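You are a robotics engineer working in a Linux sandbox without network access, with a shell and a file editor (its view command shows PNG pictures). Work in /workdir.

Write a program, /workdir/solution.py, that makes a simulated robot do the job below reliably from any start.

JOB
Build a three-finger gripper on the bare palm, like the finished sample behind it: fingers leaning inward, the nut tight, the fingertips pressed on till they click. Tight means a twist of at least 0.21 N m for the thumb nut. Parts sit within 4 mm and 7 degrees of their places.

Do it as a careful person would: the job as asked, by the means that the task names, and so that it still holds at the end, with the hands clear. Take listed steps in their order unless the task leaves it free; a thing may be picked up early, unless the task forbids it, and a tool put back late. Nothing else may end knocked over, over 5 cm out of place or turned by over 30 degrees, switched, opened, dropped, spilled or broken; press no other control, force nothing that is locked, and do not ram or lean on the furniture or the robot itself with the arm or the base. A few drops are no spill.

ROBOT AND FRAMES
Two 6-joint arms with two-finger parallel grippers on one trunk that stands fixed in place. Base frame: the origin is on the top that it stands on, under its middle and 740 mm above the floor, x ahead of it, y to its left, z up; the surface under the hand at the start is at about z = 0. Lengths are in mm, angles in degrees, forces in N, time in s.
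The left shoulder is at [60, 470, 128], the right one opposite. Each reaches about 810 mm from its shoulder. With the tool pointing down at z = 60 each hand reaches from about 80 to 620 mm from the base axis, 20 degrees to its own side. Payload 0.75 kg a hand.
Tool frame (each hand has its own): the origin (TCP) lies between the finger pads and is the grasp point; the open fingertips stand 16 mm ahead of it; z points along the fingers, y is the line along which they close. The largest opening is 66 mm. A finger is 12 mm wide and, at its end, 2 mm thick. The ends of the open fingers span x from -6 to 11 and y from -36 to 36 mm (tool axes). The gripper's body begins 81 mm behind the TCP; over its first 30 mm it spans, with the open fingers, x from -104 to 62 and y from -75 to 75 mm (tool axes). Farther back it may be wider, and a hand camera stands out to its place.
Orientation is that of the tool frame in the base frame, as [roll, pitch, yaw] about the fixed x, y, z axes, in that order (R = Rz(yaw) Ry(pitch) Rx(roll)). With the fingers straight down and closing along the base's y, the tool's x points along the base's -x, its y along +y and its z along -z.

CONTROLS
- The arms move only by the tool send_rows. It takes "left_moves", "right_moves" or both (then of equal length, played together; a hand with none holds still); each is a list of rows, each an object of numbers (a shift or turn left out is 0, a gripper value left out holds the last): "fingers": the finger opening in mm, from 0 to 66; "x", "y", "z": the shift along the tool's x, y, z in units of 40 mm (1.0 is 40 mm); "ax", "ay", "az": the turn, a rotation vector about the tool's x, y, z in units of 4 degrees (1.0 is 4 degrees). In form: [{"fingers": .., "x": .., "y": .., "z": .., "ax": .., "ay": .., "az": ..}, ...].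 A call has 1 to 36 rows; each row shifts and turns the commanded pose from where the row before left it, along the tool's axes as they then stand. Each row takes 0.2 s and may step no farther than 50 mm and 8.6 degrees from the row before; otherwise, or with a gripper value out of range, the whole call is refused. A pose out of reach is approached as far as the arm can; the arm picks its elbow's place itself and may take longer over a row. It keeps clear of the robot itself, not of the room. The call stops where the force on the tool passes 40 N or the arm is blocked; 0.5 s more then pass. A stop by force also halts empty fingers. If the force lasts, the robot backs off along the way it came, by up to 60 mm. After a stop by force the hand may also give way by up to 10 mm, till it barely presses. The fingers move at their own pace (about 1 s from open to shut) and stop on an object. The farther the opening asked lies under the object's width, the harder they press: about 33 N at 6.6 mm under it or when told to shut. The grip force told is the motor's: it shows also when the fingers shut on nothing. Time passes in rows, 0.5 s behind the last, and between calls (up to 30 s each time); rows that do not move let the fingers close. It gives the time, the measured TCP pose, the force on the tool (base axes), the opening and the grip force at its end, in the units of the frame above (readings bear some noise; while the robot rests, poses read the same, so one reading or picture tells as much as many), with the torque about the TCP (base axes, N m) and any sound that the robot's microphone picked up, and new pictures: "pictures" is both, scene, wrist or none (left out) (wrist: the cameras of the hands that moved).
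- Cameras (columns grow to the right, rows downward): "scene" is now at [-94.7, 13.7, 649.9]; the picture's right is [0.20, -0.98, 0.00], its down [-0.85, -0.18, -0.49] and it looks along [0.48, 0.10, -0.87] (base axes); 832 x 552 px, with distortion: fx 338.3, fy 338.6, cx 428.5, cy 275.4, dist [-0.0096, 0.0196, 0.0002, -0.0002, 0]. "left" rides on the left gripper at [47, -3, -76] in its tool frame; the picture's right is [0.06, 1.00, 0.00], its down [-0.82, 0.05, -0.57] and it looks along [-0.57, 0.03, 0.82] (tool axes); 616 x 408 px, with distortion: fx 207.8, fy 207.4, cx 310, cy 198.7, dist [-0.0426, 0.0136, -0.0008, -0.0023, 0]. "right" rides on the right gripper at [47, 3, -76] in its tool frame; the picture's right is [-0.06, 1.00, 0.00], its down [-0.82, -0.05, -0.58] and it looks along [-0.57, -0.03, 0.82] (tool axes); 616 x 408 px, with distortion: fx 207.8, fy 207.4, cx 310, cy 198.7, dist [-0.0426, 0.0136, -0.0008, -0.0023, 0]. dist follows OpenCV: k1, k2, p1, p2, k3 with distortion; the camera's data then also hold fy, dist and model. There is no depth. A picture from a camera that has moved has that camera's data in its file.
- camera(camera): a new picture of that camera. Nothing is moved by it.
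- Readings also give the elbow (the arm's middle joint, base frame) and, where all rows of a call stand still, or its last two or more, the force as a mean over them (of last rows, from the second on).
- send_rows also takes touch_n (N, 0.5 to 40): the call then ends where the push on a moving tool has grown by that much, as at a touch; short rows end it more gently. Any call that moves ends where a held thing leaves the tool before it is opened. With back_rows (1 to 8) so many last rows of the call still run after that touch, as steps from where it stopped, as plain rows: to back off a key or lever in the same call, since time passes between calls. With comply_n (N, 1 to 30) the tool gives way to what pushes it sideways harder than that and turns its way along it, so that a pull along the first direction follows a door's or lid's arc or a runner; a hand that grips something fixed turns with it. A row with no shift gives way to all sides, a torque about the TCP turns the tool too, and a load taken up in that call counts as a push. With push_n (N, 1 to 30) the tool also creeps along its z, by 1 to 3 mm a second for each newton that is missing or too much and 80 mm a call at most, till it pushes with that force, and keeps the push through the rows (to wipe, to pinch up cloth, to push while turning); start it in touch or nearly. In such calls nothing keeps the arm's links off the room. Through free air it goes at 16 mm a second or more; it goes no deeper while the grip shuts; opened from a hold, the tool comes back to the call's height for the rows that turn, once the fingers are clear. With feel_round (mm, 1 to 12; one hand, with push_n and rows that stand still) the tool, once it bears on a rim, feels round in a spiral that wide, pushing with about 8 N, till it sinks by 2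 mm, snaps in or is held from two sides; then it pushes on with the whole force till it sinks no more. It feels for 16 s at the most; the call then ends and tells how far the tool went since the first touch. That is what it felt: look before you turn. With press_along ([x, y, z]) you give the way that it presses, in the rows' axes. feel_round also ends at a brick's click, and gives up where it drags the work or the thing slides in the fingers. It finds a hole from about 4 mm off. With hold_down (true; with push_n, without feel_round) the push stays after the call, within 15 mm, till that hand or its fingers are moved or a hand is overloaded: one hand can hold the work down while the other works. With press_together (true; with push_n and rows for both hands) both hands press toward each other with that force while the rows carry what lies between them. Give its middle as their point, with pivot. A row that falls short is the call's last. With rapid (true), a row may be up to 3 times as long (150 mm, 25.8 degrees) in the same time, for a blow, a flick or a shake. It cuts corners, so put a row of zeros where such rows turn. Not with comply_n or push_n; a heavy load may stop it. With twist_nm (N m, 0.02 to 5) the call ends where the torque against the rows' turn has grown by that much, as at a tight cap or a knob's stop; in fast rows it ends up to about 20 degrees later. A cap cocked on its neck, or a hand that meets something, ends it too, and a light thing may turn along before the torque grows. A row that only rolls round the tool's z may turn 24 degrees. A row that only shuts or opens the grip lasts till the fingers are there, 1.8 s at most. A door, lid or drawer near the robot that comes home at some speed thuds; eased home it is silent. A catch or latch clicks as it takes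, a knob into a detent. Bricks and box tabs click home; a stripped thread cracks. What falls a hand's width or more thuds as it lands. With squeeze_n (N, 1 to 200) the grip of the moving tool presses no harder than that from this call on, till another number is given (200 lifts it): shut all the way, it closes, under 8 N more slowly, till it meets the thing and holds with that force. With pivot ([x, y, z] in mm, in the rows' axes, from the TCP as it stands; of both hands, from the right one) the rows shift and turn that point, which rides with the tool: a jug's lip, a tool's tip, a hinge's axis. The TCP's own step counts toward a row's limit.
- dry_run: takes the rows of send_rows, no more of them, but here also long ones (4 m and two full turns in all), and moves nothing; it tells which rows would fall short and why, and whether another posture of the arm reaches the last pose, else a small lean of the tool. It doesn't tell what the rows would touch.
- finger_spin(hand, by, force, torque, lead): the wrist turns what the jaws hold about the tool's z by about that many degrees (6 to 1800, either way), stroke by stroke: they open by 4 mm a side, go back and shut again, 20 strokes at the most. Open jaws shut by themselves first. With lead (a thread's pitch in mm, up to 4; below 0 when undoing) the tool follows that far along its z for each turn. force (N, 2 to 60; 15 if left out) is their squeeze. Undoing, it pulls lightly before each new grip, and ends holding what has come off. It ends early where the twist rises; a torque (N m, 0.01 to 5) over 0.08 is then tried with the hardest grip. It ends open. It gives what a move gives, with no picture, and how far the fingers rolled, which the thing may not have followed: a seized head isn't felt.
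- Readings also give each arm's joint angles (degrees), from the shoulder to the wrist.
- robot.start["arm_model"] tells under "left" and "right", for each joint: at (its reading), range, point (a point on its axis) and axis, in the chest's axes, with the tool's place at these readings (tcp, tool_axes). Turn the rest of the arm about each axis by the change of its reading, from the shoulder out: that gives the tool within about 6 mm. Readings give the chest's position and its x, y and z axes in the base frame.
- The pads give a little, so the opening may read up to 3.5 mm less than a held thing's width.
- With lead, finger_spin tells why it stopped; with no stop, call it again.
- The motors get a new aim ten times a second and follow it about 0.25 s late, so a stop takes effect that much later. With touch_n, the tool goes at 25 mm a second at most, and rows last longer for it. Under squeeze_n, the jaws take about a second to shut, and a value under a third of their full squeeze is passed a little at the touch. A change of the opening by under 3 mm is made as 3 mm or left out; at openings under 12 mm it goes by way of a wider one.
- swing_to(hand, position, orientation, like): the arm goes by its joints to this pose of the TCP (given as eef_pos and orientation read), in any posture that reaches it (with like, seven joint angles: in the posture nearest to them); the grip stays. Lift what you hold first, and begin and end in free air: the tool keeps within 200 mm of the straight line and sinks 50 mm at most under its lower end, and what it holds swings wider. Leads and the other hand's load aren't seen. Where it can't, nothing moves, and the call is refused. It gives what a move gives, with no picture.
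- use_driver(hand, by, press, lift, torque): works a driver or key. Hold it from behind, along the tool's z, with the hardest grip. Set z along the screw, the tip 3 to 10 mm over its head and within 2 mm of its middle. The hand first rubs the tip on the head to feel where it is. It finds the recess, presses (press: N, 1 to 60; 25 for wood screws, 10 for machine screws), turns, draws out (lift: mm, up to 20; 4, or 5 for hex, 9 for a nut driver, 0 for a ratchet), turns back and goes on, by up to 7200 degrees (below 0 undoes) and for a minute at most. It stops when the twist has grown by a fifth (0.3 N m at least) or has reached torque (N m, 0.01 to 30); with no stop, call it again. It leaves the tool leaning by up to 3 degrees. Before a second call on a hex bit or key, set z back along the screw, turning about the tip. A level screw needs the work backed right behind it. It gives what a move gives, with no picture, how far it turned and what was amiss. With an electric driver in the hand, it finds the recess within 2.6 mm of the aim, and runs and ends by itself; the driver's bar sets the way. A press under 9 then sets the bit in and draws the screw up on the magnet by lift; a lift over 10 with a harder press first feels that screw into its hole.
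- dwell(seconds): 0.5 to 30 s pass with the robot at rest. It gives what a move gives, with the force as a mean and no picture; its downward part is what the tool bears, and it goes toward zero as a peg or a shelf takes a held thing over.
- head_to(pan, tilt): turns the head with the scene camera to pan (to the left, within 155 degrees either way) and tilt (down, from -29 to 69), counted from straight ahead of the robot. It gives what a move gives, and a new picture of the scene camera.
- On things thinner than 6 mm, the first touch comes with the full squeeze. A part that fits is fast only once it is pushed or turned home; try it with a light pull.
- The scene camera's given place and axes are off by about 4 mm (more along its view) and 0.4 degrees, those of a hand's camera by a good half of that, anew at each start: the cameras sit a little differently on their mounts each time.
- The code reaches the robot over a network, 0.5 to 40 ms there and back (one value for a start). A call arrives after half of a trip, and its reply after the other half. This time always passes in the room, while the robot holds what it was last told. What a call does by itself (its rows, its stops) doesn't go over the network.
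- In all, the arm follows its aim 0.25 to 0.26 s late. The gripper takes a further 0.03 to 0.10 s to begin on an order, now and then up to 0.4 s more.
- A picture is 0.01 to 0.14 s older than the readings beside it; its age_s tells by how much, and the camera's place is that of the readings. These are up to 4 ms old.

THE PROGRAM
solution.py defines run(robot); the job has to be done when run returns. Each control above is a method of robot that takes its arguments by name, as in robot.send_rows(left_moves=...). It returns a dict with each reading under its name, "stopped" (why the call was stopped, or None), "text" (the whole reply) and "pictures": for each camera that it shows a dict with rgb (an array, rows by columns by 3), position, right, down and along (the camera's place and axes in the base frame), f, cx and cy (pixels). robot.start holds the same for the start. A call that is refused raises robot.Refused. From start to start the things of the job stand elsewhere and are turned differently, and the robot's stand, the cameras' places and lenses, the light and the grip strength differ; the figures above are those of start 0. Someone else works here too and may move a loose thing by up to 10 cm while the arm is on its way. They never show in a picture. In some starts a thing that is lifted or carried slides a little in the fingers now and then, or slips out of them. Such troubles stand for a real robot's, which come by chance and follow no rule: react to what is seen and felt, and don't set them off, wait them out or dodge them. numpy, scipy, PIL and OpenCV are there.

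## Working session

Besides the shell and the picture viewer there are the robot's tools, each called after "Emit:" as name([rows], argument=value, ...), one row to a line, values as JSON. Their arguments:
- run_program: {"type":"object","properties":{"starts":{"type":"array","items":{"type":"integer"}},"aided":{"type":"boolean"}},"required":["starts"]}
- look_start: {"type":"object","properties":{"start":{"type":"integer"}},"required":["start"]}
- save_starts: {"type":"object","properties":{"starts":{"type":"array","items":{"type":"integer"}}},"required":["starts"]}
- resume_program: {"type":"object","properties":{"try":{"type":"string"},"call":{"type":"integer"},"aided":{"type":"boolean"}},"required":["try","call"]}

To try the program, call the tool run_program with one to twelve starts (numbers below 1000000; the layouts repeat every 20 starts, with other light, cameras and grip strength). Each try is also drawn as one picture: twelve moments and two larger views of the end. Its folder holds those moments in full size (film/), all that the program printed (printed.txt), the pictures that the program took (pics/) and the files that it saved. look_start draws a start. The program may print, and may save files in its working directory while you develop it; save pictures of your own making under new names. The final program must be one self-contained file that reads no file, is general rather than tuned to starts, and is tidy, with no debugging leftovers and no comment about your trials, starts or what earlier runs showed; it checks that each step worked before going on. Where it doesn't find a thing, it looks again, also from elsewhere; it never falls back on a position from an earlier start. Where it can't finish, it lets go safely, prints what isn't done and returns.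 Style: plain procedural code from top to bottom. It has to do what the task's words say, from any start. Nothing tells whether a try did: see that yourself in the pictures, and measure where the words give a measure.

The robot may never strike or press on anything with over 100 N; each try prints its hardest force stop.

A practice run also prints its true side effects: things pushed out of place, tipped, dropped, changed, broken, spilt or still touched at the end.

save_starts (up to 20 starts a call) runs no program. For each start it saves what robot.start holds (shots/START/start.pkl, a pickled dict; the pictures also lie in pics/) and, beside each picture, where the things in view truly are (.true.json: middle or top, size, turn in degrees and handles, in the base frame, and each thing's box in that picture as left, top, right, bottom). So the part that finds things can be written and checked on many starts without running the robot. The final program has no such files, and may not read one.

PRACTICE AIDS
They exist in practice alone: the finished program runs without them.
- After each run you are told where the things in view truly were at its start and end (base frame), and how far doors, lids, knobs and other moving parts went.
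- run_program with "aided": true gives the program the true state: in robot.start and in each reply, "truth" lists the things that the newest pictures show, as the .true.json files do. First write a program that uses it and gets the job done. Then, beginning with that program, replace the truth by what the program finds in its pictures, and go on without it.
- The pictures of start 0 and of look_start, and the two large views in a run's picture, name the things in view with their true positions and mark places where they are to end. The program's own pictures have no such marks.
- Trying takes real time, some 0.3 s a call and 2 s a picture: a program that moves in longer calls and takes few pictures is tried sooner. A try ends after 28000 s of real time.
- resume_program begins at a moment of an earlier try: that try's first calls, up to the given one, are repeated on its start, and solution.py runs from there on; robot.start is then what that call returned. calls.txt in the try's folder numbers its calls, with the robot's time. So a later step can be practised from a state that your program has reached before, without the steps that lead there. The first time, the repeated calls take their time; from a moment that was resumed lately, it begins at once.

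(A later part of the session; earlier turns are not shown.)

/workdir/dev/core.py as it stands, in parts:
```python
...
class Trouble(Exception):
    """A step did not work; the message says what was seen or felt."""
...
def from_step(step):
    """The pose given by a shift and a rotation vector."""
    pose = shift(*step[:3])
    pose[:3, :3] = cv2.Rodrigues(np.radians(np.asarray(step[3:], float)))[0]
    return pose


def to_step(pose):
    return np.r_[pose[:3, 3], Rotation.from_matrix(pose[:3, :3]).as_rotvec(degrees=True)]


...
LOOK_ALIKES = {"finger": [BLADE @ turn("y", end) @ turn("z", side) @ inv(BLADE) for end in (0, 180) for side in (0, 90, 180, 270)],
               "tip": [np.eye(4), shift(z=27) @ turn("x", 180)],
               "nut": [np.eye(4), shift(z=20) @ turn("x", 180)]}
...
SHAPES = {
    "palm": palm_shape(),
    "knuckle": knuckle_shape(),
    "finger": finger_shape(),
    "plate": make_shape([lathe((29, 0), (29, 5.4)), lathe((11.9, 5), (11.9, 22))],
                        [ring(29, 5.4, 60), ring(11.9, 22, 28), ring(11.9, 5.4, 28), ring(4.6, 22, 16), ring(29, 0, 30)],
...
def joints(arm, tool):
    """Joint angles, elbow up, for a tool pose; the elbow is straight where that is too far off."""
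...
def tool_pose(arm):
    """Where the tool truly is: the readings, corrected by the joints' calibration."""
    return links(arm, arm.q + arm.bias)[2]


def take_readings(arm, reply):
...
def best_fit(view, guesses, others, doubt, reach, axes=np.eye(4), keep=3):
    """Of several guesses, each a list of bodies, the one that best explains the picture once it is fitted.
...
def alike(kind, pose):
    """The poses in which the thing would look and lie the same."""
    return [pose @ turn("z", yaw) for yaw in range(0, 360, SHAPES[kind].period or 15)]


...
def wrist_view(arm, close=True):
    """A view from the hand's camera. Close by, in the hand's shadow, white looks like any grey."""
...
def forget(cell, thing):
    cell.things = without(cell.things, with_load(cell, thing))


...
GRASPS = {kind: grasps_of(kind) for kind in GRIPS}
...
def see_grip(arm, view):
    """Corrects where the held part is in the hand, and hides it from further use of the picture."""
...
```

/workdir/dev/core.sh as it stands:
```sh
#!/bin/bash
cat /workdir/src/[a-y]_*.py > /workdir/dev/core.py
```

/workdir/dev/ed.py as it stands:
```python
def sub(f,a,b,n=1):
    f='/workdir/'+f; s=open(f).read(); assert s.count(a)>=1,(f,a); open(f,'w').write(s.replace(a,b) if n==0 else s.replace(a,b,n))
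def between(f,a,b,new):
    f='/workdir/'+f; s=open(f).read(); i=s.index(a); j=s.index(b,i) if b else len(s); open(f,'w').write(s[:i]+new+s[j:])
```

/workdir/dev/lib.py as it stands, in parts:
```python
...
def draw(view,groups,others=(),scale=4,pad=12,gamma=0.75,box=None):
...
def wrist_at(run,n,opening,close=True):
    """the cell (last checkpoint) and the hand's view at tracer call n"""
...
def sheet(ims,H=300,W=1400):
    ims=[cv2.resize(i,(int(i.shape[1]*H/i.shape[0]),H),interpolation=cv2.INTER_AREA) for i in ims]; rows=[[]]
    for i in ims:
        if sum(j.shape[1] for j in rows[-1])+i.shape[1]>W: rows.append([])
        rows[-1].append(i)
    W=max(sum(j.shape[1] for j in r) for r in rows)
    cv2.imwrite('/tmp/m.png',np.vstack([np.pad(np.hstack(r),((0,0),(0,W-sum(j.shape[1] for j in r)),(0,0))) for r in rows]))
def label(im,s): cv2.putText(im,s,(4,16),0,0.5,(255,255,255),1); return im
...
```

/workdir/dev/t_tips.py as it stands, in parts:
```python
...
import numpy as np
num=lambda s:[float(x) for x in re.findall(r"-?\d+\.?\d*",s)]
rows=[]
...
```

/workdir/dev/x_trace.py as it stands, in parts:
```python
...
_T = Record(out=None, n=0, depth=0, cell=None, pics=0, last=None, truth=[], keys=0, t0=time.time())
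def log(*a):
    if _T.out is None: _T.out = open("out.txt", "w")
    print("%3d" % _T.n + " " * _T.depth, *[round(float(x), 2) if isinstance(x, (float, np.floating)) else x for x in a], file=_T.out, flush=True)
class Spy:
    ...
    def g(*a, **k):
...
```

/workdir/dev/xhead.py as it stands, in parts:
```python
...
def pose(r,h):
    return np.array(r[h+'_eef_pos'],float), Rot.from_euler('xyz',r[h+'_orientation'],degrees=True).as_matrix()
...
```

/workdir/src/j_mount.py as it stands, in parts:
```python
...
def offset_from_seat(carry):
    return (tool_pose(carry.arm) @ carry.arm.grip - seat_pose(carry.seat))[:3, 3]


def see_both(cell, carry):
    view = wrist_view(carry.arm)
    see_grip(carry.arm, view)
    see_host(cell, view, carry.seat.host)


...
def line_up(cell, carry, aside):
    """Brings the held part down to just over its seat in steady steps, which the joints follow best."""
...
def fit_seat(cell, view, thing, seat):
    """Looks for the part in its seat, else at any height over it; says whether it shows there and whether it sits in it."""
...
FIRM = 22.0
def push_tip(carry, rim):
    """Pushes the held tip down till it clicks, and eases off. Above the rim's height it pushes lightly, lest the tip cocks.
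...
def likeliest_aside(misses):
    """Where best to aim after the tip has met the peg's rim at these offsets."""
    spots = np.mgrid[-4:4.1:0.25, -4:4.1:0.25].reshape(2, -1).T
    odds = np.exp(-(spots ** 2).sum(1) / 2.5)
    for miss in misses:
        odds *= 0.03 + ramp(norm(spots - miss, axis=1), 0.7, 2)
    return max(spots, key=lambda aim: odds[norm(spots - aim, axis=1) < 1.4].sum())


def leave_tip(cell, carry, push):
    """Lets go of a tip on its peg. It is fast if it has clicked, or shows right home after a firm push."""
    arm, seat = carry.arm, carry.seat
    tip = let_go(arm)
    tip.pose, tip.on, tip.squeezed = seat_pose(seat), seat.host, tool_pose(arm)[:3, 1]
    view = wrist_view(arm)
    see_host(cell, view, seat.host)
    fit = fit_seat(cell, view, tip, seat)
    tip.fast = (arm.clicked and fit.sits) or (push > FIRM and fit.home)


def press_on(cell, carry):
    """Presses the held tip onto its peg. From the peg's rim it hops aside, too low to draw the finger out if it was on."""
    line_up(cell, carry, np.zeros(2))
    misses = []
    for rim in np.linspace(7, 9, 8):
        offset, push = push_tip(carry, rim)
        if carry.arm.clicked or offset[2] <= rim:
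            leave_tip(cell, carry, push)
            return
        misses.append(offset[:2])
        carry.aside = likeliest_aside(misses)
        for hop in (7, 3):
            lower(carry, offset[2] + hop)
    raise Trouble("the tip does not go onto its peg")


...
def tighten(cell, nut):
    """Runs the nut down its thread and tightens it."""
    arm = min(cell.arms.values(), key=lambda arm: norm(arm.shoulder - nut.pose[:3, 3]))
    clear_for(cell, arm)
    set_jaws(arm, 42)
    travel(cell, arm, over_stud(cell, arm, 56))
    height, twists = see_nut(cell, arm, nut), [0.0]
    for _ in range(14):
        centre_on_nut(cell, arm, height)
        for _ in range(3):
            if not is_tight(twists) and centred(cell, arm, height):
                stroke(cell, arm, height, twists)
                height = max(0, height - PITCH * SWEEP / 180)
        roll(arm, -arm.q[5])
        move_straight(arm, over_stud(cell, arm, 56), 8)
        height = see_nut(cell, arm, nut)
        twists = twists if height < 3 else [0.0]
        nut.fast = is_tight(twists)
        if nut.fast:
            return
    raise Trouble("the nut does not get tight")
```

```bash
cd /workdir/dev; export OMP_NUM_THREADS=1 OPENBLAS_NUM_THREADS=1; ./core.sh; cat > t_handflip.py <<'EOF'
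from lib import *
import re,core
num=lambda s:[float(x) for x in re.findall(r"-?\d+\.?\d*",s)]
kind=sys.argv[1]; ims=[]
for pre in sys.argv[2:]:
  for f in sorted(glob.glob('/workdir/runs/%s*/out.txt'%pre.replace('_','_start'))):
    run=f.split('/')[-2].replace('_start','_'); cur=None; txt=''
    for l in open(f):
        t=l.split()
        if t[1]=='plan':
            if txt: print(run,txt); txt=''
            cur=dict(pitch=int(t[5]),w=float(t[7])) if t[2]==kind else None
        if cur is None or t[1]!='grip': continue
        n=int(t[0]); old=num(l.split('vs plan')[1])
        try: cell,arm,v=wrist_at(run,n,old[6])
        except Exception as e: continue
        T=tool_pose(arm); sh=SHAPES[kind]
        gs=[g for g in GRASPS[kind] if g.pitch==cur['pitch'] and g.width==cur['w']]
        fits=[best_fit(v,[[(sh,T@from_step(np.array(old[:6]))@inv(g.pose))]],[],(1,0.5,1,0.7,2,0.7),3,T) for g in gs]
        fit=min(fits,key=lambda f:abs(f.share-float(t[3]))+abs(f.amount-float(t[5]))/50)
        o=best_fit(v,[[(sh,fit.pose@LOOK_ALIKES[kind][1])]],[],(3,0.5,3,0.7,4,0.7),10,T)
        flag=o.amount>1.15*fit.amount
        if not txt: txt='p%d'%cur['pitch']
        txt+=' | %d %.2f/%.0f %.2f/%.0f%s'%(n,fit.share,fit.amount,o.share,o.amount,' ***' if flag else '')
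        if flag: ims.append(label(draw(v,[[(sh,fit.pose)],[(sh,o.pose)]],scale=300),'%s %d'%(run,n)))
    if txt: print(run,txt)
if ims: sheet(ims[:24],H=220)
EOF
time python3 t_handflip.py tip 030 031 027 | cut -c1-220
```

```text
030_187 p15 | 396 0.89/32 0.34/21 | 399 0.98/36 0.41/27 | 403 1.00/37 0.43/28
030_187 p15 | 486 0.98/36 0.41/27 | 491 0.99/37 0.44/29
030_187 p15 | 540 0.86/31 0.39/25 | 543 1.00/37 0.42/29 | 548 1.00/37 0.43/29
030_187 p30 | 598 0.94/29 0.56/28 | 601 0.99/31 0.60/30 | 606 0.96/31 0.57/29
030_187 p90 | 718 0.62/34 0.72/26 | 720 0.74/40 0.74/26
030_187 p45 | 740 0.83/28 0.23/17 | 743 0.87/29 0.53/35 *** | 748 0.88/39 0.56/43
030_187 p60 | 792 0.87/29 0.48/31 | 794 0.78/26 0.82/54 *** | 799 0.82/28 0.83/55 ***
030_187 p60 | 864 0.91/30 0.87/56 *** | 869 0.84/28 0.87/56 *** | 937 0.89/29 0.47/30
031_194 p15 | 428 0.75/24 0.36/21 | 430 0.88/28 0.32/19 | 434 0.97/33 0.36/22
031_194 p15 | 468 0.84/31 0.32/20 | 470 0.84/31 0.32/21 | 474 0.97/38 0.39/27
031_194 p15 | 504 0.79/27 0.38/25 | 506 0.76/28 0.29/19 | 510 0.95/35 0.38/25
027_178 p15 | 540 0.78/30 0.34/22 | 542 0.84/31 0.33/23 | 546 0.98/40 0.39/28
027_178 p0 | 573 0.97/31 0.39/25 | 575 0.88/29 0.43/27 | 579 1.00/33 0.52/34
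027_178 p30 | 607 0.72/26 0.45/23 | 609 0.89/32 0.39/22 | 613 1.00/38 0.37/20
027_179 p0 | 436 1.00/31 0.43/30 | 438 1.00/31 0.39/26 | 443 0.92/32 0.47/34
027_179 p15 | 466 0.82/33 0.35/23 | 468 0.85/34 0.33/21 | 473 1.00/41 0.38/26
027_179 p0 | 497 1.00/30 0.43/28 | 499 0.93/28 0.40/26
027_179 p0 | 516 1.00/32 0.41/26 | 518 1.00/30 0.41/25 | 522 1.00/31 0.48/31
027_187 p15 | 395 0.88/33 0.40/26 | 398 1.00/39 0.41/27 | 403 1.00/39 0.42/28
027_187 p15 | 427 0.82/30 0.45/29 | 430 1.00/37 0.42/29 | 435 1.00/37 0.45/30 | 445 1.00/37 0.43/29 | 450 1.00/37 0.42/29
027_187 p30 | 474 0.98/29 0.58/29 | 477 0.87/27 0.56/29 | 482 0.88/28 0.56/28
027_188 p15 | 431 0.75/31 0.32/22 | 434 1.00/45 0.47/33 | 439 1.00/45 0.45/32
027_188 p15 | 462 0.82/30 0.41/26 | 464 0.76/28 0.33/21 | 469 0.97/38 0.37/27
027_188 p30 | 497 0.67/28 0.28/15 | 499 0.73/31 0.35/20 | 504 0.94/40 0.38/23
027_189 p0 | 401 1.00/31 0.44/29 | 403 0.97/29 0.46/30 | 408 0.97/31 0.50/32
027_189 p0 | 431 0.93/28 0.47/31 | 433 0.97/29 0.41/27 | 437 1.00/32 0.49/34
027_189 p0 | 460 0.97/30 0.43/28 | 462 1.00/30 0.52/34 | 467 0.94/31 0.60/43 ***
027_190 p15 | 464 0.78/29 0.33/22 | 466 0.78/29 0.31/20 | 470 0.95/36 0.39/27
027_190 p15 | 494 0.92/33 0.35/23 | 496 0.87/31 0.35/23 | 501 1.00/38 0.36/25
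027_190 p15 | 537 0.90/30 0.51/33 | 540 0.91/34 0.55/37 | 545 0.88/32 0.45/31 | 567 0.90/26 0.40/23
027_191 p0 | 417 0.97/31 0.41/27 | 419 1.00/32 0.44/28 | 423 0.97/32 0.47/33
027_191 p0 | 446 0.97/28 0.43/28
027_191 p0 | 466 0.97/29 0.41/26 | 468 0.97/29 0.40/26 | 473 0.90/33 0.45/33
027_191 p45 | 503 0.98/31 0.72/50 *** | 506 1.00/32 0.81/55 *** | 511 0.88/28 0.75/51 *** | 518 1.00/32 0.81/57 *** | 523 0.98/31 0.72/51 *** | 533 0.97/31 0.80/56 *** | 538 0.97/31 0.82/57 *** | 544 1.00/32 0.81/57 *** 
027_191 p45 | 577 0.90/29 0.67/45 *** | 581 0.90/29 0.67/46 *** | 590 0.94/30 0.72/48 *** | 595 0.95/31 0.69/46 *** | 605 0.90/30 0.70/47 *** | 610 0.93/30 0.70/47 *** | 618 0.94/30 0.69/49 *** | 623 0.90/30 0.69/47 *** 
027_191 p135 | 677 0.82/23 0.56/19 | 680 0.81/23 0.67/24
027_191 p45 | 702 0.88/34 0.40/28 | 704 0.91/35 0.51/36 | 709 0.90/39 0.52/39
027_192 p0 | 394 1.00/29 0.43/28 | 396 1.00/26 0.40/24 | 401 1.00/30 0.45/28
027_192 p0 | 425 0.97/31 0.42/28 | 427 0.97/29 0.43/28 | 432 1.00/32 0.49/33
027_192 p0 | 455 0.95/30 0.47/31 | 457 0.97/31 0.41/27 | 462 1.00/32 0.46/31
027_193 p0 | 406 0.94/30 0.40/27 | 408 0.96/31 0.39/26 | 412 0.96/34 0.47/34
027_193 p0 | 434 1.00/29 0.39/25 | 436 0.97/28 0.34/23 | 440 0.92/32 0.45/33
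027_193 p0 | 463 0.93/28 0.39/25 | 465 0.93/27 0.35/23 | 470 1.00/33 0.40/27
027_194 p15 | 427 0.81/29 0.35/22 | 429 0.83/30 0.31/19 | 433 1.00/40 0.40/27
027_194 p15 | 458 0.82/28 0.32/20 | 460 0.85/29 0.30/20 | 465 0.94/34 0.36/26
027_194 p15 | 492 0.81/30 0.38/24 | 494 0.79/28 0.35/22 | 499 0.95/35 0.38/26
real	0m36.479s
user	0m35.868s
sys	0m0.364s
```

```bash
cd /workdir/dev; export OMP_NUM_THREADS=1 OPENBLAS_NUM_THREADS=1; time python3 t_handflip.py nut 027 025 | cut -c1-220; python3 t_handflip.py tip 025 024 | grep '\*\*\*' | cut -c1-220
```

```text
027_178 p0 | 196 0.63/45 0.38/40 | 198 0.63/42 0.42/43 | 202 0.66/44 0.44/44
027_179 p0 | 151 0.74/51 0.45/47 | 153 0.75/51 0.46/48 | 158 0.69/48 0.42/44
027_187 p0 | 157 0.76/51 0.42/43 | 159 0.71/47 0.46/47 | 164 0.70/46 0.42/43
027_188 p0 | 150 0.80/54 0.46/47 | 152 0.64/41 0.46/46 | 157 0.68/44 0.43/42
027_189 p30 | 159 0.97/61 0.54/49 | 162 0.85/52 0.47/44 | 166 0.88/55 0.51/47
027_190 p15 | 171 0.84/53 0.37/37 | 173 0.71/47 0.36/37 | 178 0.69/44 0.36/36
027_191 p15 | 172 0.75/47 0.44/43 | 174 0.66/41 0.33/33 | 178 0.67/42 0.34/34
027_192 p30 | 168 0.83/50 0.46/41 | 170 0.68/42 0.45/40 | 174 0.77/47 0.51/45
027_193 p30 | 148 0.74/45 0.44/41 | 150 0.61/39 0.39/37 | 155 0.63/42 0.36/36
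027_194 p0 | 174 0.74/48 0.45/45 | 176 0.72/47 0.42/42 | 180 0.66/43 0.39/39
025_170 p15 | 155 0.83/52 0.41/40 | 157 0.67/42 0.38/38 | 162 0.68/43 0.39/39
025_171 p15 | 193 0.76/50 0.44/44 | 195 0.67/43 0.38/38 | 200 0.69/45 0.41/41
025_172 p30 | 165 0.77/48 0.41/37 | 167 0.73/45 0.42/38 | 171 0.72/44 0.49/44
025_173 p30 | 154 0.84/51 0.46/43 | 156 0.77/49 0.43/41 | 161 0.90/57 0.45/42
025_174 p0 | 158 0.82/53 0.47/47 | 160 0.78/50 0.48/48 | 165 0.83/53 0.43/43
025_175 p15 | 210 0.90/56 0.45/45 | 212 0.61/38 0.36/36 | 216 0.65/41 0.37/37
025_176 p15 | 173 0.86/56 0.45/46 | 175 0.68/46 0.33/34 | 180 0.69/46 0.41/42
025_177 p15 | 155 0.75/50 0.38/39 | 157 0.67/45 0.34/35 | 162 0.62/42 0.33/34
025_178 p0 | 170 0.74/51 0.41/43 | 172 0.64/44 0.41/42 | 177 0.61/41 0.43/44
025_179 p0 | 559 0.77/52 0.45/46 | 562 0.74/50 0.47/48 | 567 0.77/52 0.48/49
025_186 p0 | 160 0.74/48 0.40/40 | 162 0.64/41 0.40/39 | 167 0.59/38 0.39/38
025_172 p0 | 445 0.97/31 0.42/27 | 447 0.81/26 0.36/24 | 452 0.83/33 0.51/39 ***
025_177 p0 | 407 0.74/22 0.42/28 *** | 409 0.87/28 0.39/24 | 413 1.00/34 0.43/27
025_178 p15 | 704 0.70/23 0.34/21 | 706 0.67/22 0.32/19 | 710 0.64/21 0.30/18 | 716 0.53/17 0.34/21 ***
024_160 p0 | 480 0.87/27 0.40/25 | 482 0.90/28 0.40/26 | 487 1.00/34 0.57/41 ***
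024_167 p30 | 510 0.61/18 0.53/27 *** | 512 0.90/27 0.33/17 | 515 0.70/26 0.26/15
real	0m14.463s
user	0m14.141s
sys	0m0.213s
```

```bash
cd /workdir; export OMP_NUM_THREADS=1 OPENBLAS_NUM_THREADS=1; PYTHONPATH=dev python3 - <<'EOF'
from ed import *
sub('src/j_mount.py','''def see_both(cell, carry):
    view = wrist_view(carry.arm)
    see_grip(carry.arm, view)
''','''def check_way_up(arm, view):
    """A round part that was taken the wrong way up shows far more edges when it is fitted that way."""
    thing, tool = arm.held, tool_pose(arm)
    fit, other = (best_fit(view, [[(thing.shape, tool @ arm.grip @ change)]], [], (3, 0.5, 3, 0.7, 4, 0.7), 10, tool)
                  for change in LOOK_ALIKES[thing.kind])
    if other.share > 0.65 and other.amount > 1.4 * fit.amount:
        thing.pose, arm.grasp = min(itertools.product(alike(thing.kind, other.pose), GRASPS[thing.kind]),
                                    key=lambda pair: norm(to_step(inv(tool) @ pair[0] @ pair[1].pose)))
        arm.grip = inv(tool) @ thing.pose
        raise Trouble(f"the {thing.kind} is held upside down")


def see_both(cell, carry):
    view = wrist_view(carry.arm)
    if carry.seat.kind in ("nut", "tip"):
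        check_way_up(carry.arm, view)
    see_grip(carry.arm, view)
''')
EOF
cat > dev/x_feel.py <<'EOF'

def press_on(cell, carry):
    line_up(cell, carry, np.zeros(2))
    arm = carry.arm
    offset, push = push_tip(carry, 5)
    for k in range(3):
        if arm.clicked or offset[2] <= 5: break
        sag = joints(arm, arm.aim) - arm.q
        before = offset_from_seat(carry)
        r = arm.robot.send_rows(**{arm.side + "_moves": [{}] * 3}, push_n=16, feel_round=4, press_along=(-tool_pose(arm)[2, :3]).round(3).tolist())
        take_readings(arm, r); arm.aim, arm.slack = arm.read, np.zeros(6)
        log("FEEL", before, "->", offset_from_seat(carry), "F", arm.force, "click", arm.clicked, r["stopped"], "|".join(l for l in r["text"].split("\n") if not l.startswith(("left_", "right_", "chest", "head", "truth")))[:600])
        v = wrist_view(arm); log("TRUTH", [(t["name"][-6:], t["centre"], t["tilt"]) for t in _T.truth if t["centre"][2] > 40])
        offset, push = offset_from_seat(carry), arm.force[2]
    if not arm.clicked: offset, push = push_tip(carry, 5)
    leave_tip(cell, carry, push)
EOF
sed -i 's/for _ in range(14):/for _ in range(int(os.environ.get("STEPS", 5))):/' dev/x_bias.py
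cat dev/mk.sh; STATE=/tmp/sts.pkl dev/mk.sh dev/x_trace.py dev/x_bias.py dev/x_feel.py
```

```text
#!/bin/bash
# usage: [STATE=runs/x/stateN.pkl] mk.sh files...  (core sources + experiment -> solution.py)
cd /workdir; cat src/[a-y]_*.py "$@" > solution.py
if [ -n "$STATE" ]; then echo "import base64; _STATE = pickle.loads(base64.b64decode('$(base64 -w0 $STATE)'))" >> solution.py; fi
python3 -m py_compile solution.py && wc -l solution.py
2253 solution.py
```

Emit:
resume_program(try="027_start187", call=384, aided=true)

```text
start 187: the program ran to its end; ended at 866 s after 134 calls; force stops 0; side effects: none; picture: runs/032_start187/film.png
truly, at the start (base frame, mm): gripper palm middle [159.0, 70.0, 48.0], turned -92.0 degrees; clamp plate middle [258.0, -69.0, 11.0], turned 177.0 degrees; knuckle middle [155.0, 206.0, 19.0], turned -42.0 degrees; gripper finger middle [280.0, -178.0, 55.0], turned -73.0 degrees; knuckle middle [86.0, -64.0, 19.0], turned -140.0 degrees; gripper finger middle [296.0, -231.0, 55.0], turned -73.0 degrees; knuckle middle [20.0, 108.0, 19.0], turned -56.0 degrees; gripper finger middle [312.0, -283.0, 55.0], turned -73.0 degrees; thumb nut middle [311.0, 275.0, 8.0], turned -27.0 degrees; rubber fingertip middle [96.0, -172.0, 14.0], turned -90.0 degrees; rubber fingertip middle [194.0, -201.0, 14.0], turned 102.0 degrees; rubber fingertip middle [175.0, -284.0, 14.0], turned -106.0 degrees; finger holder middle [297.0, -234.0, 12.0], turned -73.0 degrees
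truly, at the end (base frame, mm): gripper palm middle [158.0, 71.0, 48.0], turned -92.0 degrees; clamp plate middle [158.0, 70.0, 69.0], turned 177.0 degrees; knuckle middle [137.0, 37.0, 65.0], turned -122.0 degrees; gripper finger middle [135.0, 34.0, 115.0], turned -123.0 degrees; knuckle middle [139.0, 107.0, 65.0], turned 117.0 degrees; gripper finger middle [137.0, 111.0, 115.0], turned 117.0 degrees; knuckle middle [198.0, 69.0, 65.0], turned -3.0 degrees; gripper finger middle [202.0, 69.0, 115.0], turned -3.0 degrees; thumb nut middle [158.0, 71.0, 87.0], turned -78.0 degrees; rubber fingertip middle [139.0, 41.0, 168.0], turned 177.0 degrees; rubber fingertip middle [194.0, 70.0, 168.0], turned 54.0 degrees; rubber fingertip middle [144.0, 139.0, 11.0], turned -110.0 degrees; safety goggles middle [490.0, -540.0, 37.0], turned -77.0 degrees; calculator middle [490.0, 540.0, 10.0], turned -91.0 degrees; finger holder middle [296.0, -236.0, 12.0], turned -74.0 degrees
Trouble: the jaws shut to 7 mm on the tip
Not done: tip (2 of 3 done)
```

```bash
cd /workdir; grep "BIAS\|pushed\|LEFT TIP\|TROUBLE\|FEEL" runs/032_start187/out.txt | cut -c1-600; grep TRUTH runs/032_start187/out.txt | cut -c1-500
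```

```text
406  BIAS -2.82 0.92 0.27
414  pushed [-0.46 -0.56  9.5 ] 10.0 rim 5
415  FEEL [-0.58  0.45 10.18] -> [-4.56  1.77  9.3 ] F [-1.5 -3.8  6.8] click False None clock: 629.4|right joints allow a turn about the tool's z of: [170.0, -170.0]|the right tool went since the first touch: [-4.4, 0.0, -0.6]
417  FEEL [-3.96  1.14  9.4 ] -> [-7.35  0.29  2.3 ] F [-0.1  0.   5.1] click False stopped in row 3 (right hand): it sank and bears again, or is held from two sides; the commanded pose is now the measured one clock: 646.4|right joints allow a turn about the tool's z of: [170.0, -180.0]|the right tool went since the first touch: [-3.6, -1.5, -7.0]|stopped in row 3 (right hand): it sank and bears again, or is held from two sides; the commanded pose is now the measured one
422  pushed [ 1.46  0.22 -0.16] 5.2 rim 5
425  LEFT TIP fast True push 5.2 click True [('finger', [202.0, 69.0, 115.0], 0), ('gertip', [194.0, 70.0, 168.0], 1)]
446  BIAS 1.37 -2.17 -0.37
452  pushed [0.89 2.17 7.77] 7.0 rim 5
453  FEEL [0.54 2.25 8.27] -> [3.37 3.92 1.03] F [-0.5 -1.7  2. ] click True stopped in row 3 (right hand): it sank and bears again, or is held from two sides; the commanded pose is now the measured one clock: 703.6|right joints allow a turn about the tool's z of: [140.0, -200.0]|the right tool went since the first touch: [1.7, -1.4, -4.8]|heard: snap|stopped in row 3 (right hand): it sank and bears again, or is held from two sides; the commanded pose is now the measured one
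457  LEFT TIP fast True push 0.8 click True [('finger', [135.0, 34.0, 115.0], 0), ('gertip', [139.0, 40.0, 168.0], 4)]
479  BIAS 2.45 0.32 1.62
485  pushed [-0.26  2.17  8.52] 12.5 rim 5
486  FEEL [-0.49  2.21  8.92] -> [-4.46 -0.15  8.79] F [-0.7 -5.6  2.6] click False None clock: 762.1|right joints allow a turn about the tool's z of: [40.0, -300.0]|the right tool went since the first touch: [-4.4, -3.4, 0.2]
488  FEEL [-4.36  0.36  8.8 ] -> [-7.07  4.73  9.18] F [ 1.6 -3.4  9.3] click False None clock: 780.2|right joints allow a turn about the tool's z of: [40.0, -300.0]|the right tool went since the first touch: [-3.1, 1.9, 0.3]
490  FEEL [-7.21  4.95  9.09] -> [-5.26  8.31  7.26] F [ 0.6  3.2 14.1] click False None clock: 797.7|right joints allow a turn about the tool's z of: [40.0, -300.0]|the right tool went since the first touch: [2.1, 3.3, -1.9]
492  pushed [-5.26  8.31  7.26] 14.3 rim 5
495  LEFT TIP fast False push 14.3 click False [('finger', [137.0, 111.0, 115.0], 0)]
506  TROUBLE in seize : the jaws shut to 7 mm on the tip
416  TRUTH [('r palm', [158.0, 71.0, 48.0], 0), (' plate', [158.0, 70.0, 69.0], 0), ('nuckle', [136.0, 37.0, 65.0], 0), ('finger', [134.0, 34.0, 115.0], 0), ('nuckle', [139.0, 106.0, 65.0], 0), ('finger', [137.0, 110.0, 115.0], 0), ('nuckle', [199.0, 69.0, 65.0], 0), ('finger', [201.0, 70.0, 115.0], 4), ('mb nut', [158.0, 71.0, 87.0], 0), ('gertip', [187.0, 73.0, 177.0], 2)]
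418  TRUTH [('r palm', [158.0, 71.0, 48.0], 0), (' plate', [158.0, 70.0, 69.0], 0), ('nuckle', [136.0, 37.0, 65.0], 0), ('finger', [134.0, 34.0, 115.0], 0), ('nuckle', [139.0, 106.0, 65.0], 0), ('finger', [137.0, 110.0, 115.0], 0), ('nuckle', [198.0, 69.0, 65.0], 1), ('finger', [198.0, 71.0, 116.0], 7), ('mb nut', [158.0, 71.0, 87.0], 0), ('gertip', [184.0, 71.0, 170.0], 4)]
454  TRUTH [('r palm', [158.0, 71.0, 48.0], 0), (' plate', [158.0, 70.0, 69.0], 0), ('nuckle', [137.0, 37.0, 65.0], 1), ('finger', [137.0, 35.0, 115.0], 4), ('nuckle', [139.0, 106.0, 65.0], 0), ('finger', [137.0, 110.0, 115.0], 0), ('nuckle', [198.0, 69.0, 65.0], 0), ('finger', [202.0, 69.0, 115.0], 0), ('mb nut', [158.0, 71.0, 87.0], 0), ('gertip', [144.0, 43.0, 168.0], 1), ('gertip', [194.0, 70.0, 168.0], 1)]
487  TRUTH [('r palm', [158.0, 71.0, 48.0], 0), (' plate', [158.0, 70.0, 69.0], 0), ('nuckle', [137.0, 37.0, 65.0], 0), ('finger', [135.0, 34.0, 115.0], 0), ('finger', [134.0, 109.0, 115.0], 4), ('nuckle', [198.0, 69.0, 65.0], 0), ('finger', [202.0, 69.0, 115.0], 0), ('mb nut', [158.0, 71.0, 87.0], 0), ('gertip', [139.0, 40.0, 168.0], 3), ('gertip', [194.0, 70.0, 168.0], 1), ('gertip', [139.0, 104.0, 177.0], 2)]
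489  TRUTH [('r palm', [158.0, 71.0, 48.0], 0), (' plate', [158.0, 70.0, 69.0], 0), ('nuckle', [137.0, 37.0, 65.0], 0), ('finger', [135.0, 34.0, 115.0], 0), ('finger', [134.0, 110.0, 115.0], 4), ('nuckle', [198.0, 69.0, 65.0], 0), ('finger', [202.0, 69.0, 115.0], 0), ('mb nut', [158.0, 71.0, 87.0], 0), ('gertip', [139.0, 40.0, 168.0], 3), ('gertip', [194.0, 70.0, 168.0], 1), ('gertip', [137.0, 108.0, 178.0], 1)]
491  TRUTH [('r palm', [158.0, 71.0, 48.0], 0), (' plate', [158.0, 70.0, 69.0], 0), ('nuckle', [137.0, 37.0, 65.0], 0), ('finger', [135.0, 34.0, 115.0], 0), ('finger', [137.0, 109.0, 115.0], 2), ('nuckle', [198.0, 69.0, 65.0], 0), ('finger', [202.0, 69.0, 115.0], 0), ('mb nut', [158.0, 71.0, 87.0], 0), ('gertip', [139.0, 41.0, 168.0], 3), ('gertip', [194.0, 70.0, 168.0], 1), ('gertip', [139.0, 111.0, 176.0], 4)]
```

```bash
cd /workdir; export OMP_NUM_THREADS=1 OPENBLAS_NUM_THREADS=1; PYTHONPATH=dev python3 - <<'EOF'
from ed import *
sub('src/j_mount.py','''    fit = fit_seat(cell, view, tip, seat)
    tip.fast = (arm.clicked and fit.sits) or (push > FIRM and fit.home)
''','''    fit = fit_seat(cell, view, tip, seat)
    if fit.cover < 0.2:
        forget(cell, tip)
        raise Trouble("the tip has not stayed on its peg")
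    tip.fast = (arm.clicked and fit.sits) or (push > FIRM and fit.home)
''')
sub('src/j_mount.py','''    misses = []
    for rim in np.linspace(7, 9, 8):
        offset, push = push_tip(carry, rim)
''','''    misses = []
    for least in np.linspace(7, 8, 8):
        rim = np.clip(max((miss[2] for miss in misses), default=0) - 2, least, 10)
        offset, push = push_tip(carry, rim)
''')
sub('src/j_mount.py','''        misses.append(offset[:2])
''','''        misses.append(offset)
''')
sub('src/j_mount.py','''norm(spots - miss, axis=1)''','''norm(spots - miss[:2], axis=1)''')
EOF
grep -h "seatfit tip" runs/02[457]_*/out.txt | awk '{print $7}' | sort -n | head -12 | tr '\n' ' '; dev/mk.sh dev/x_trace.py
```

```text
0.00 0.00 0.00 0.00 0.00 0.00 0.01 0.01 0.01 0.01 0.01 0.01 2210 solution.py
```

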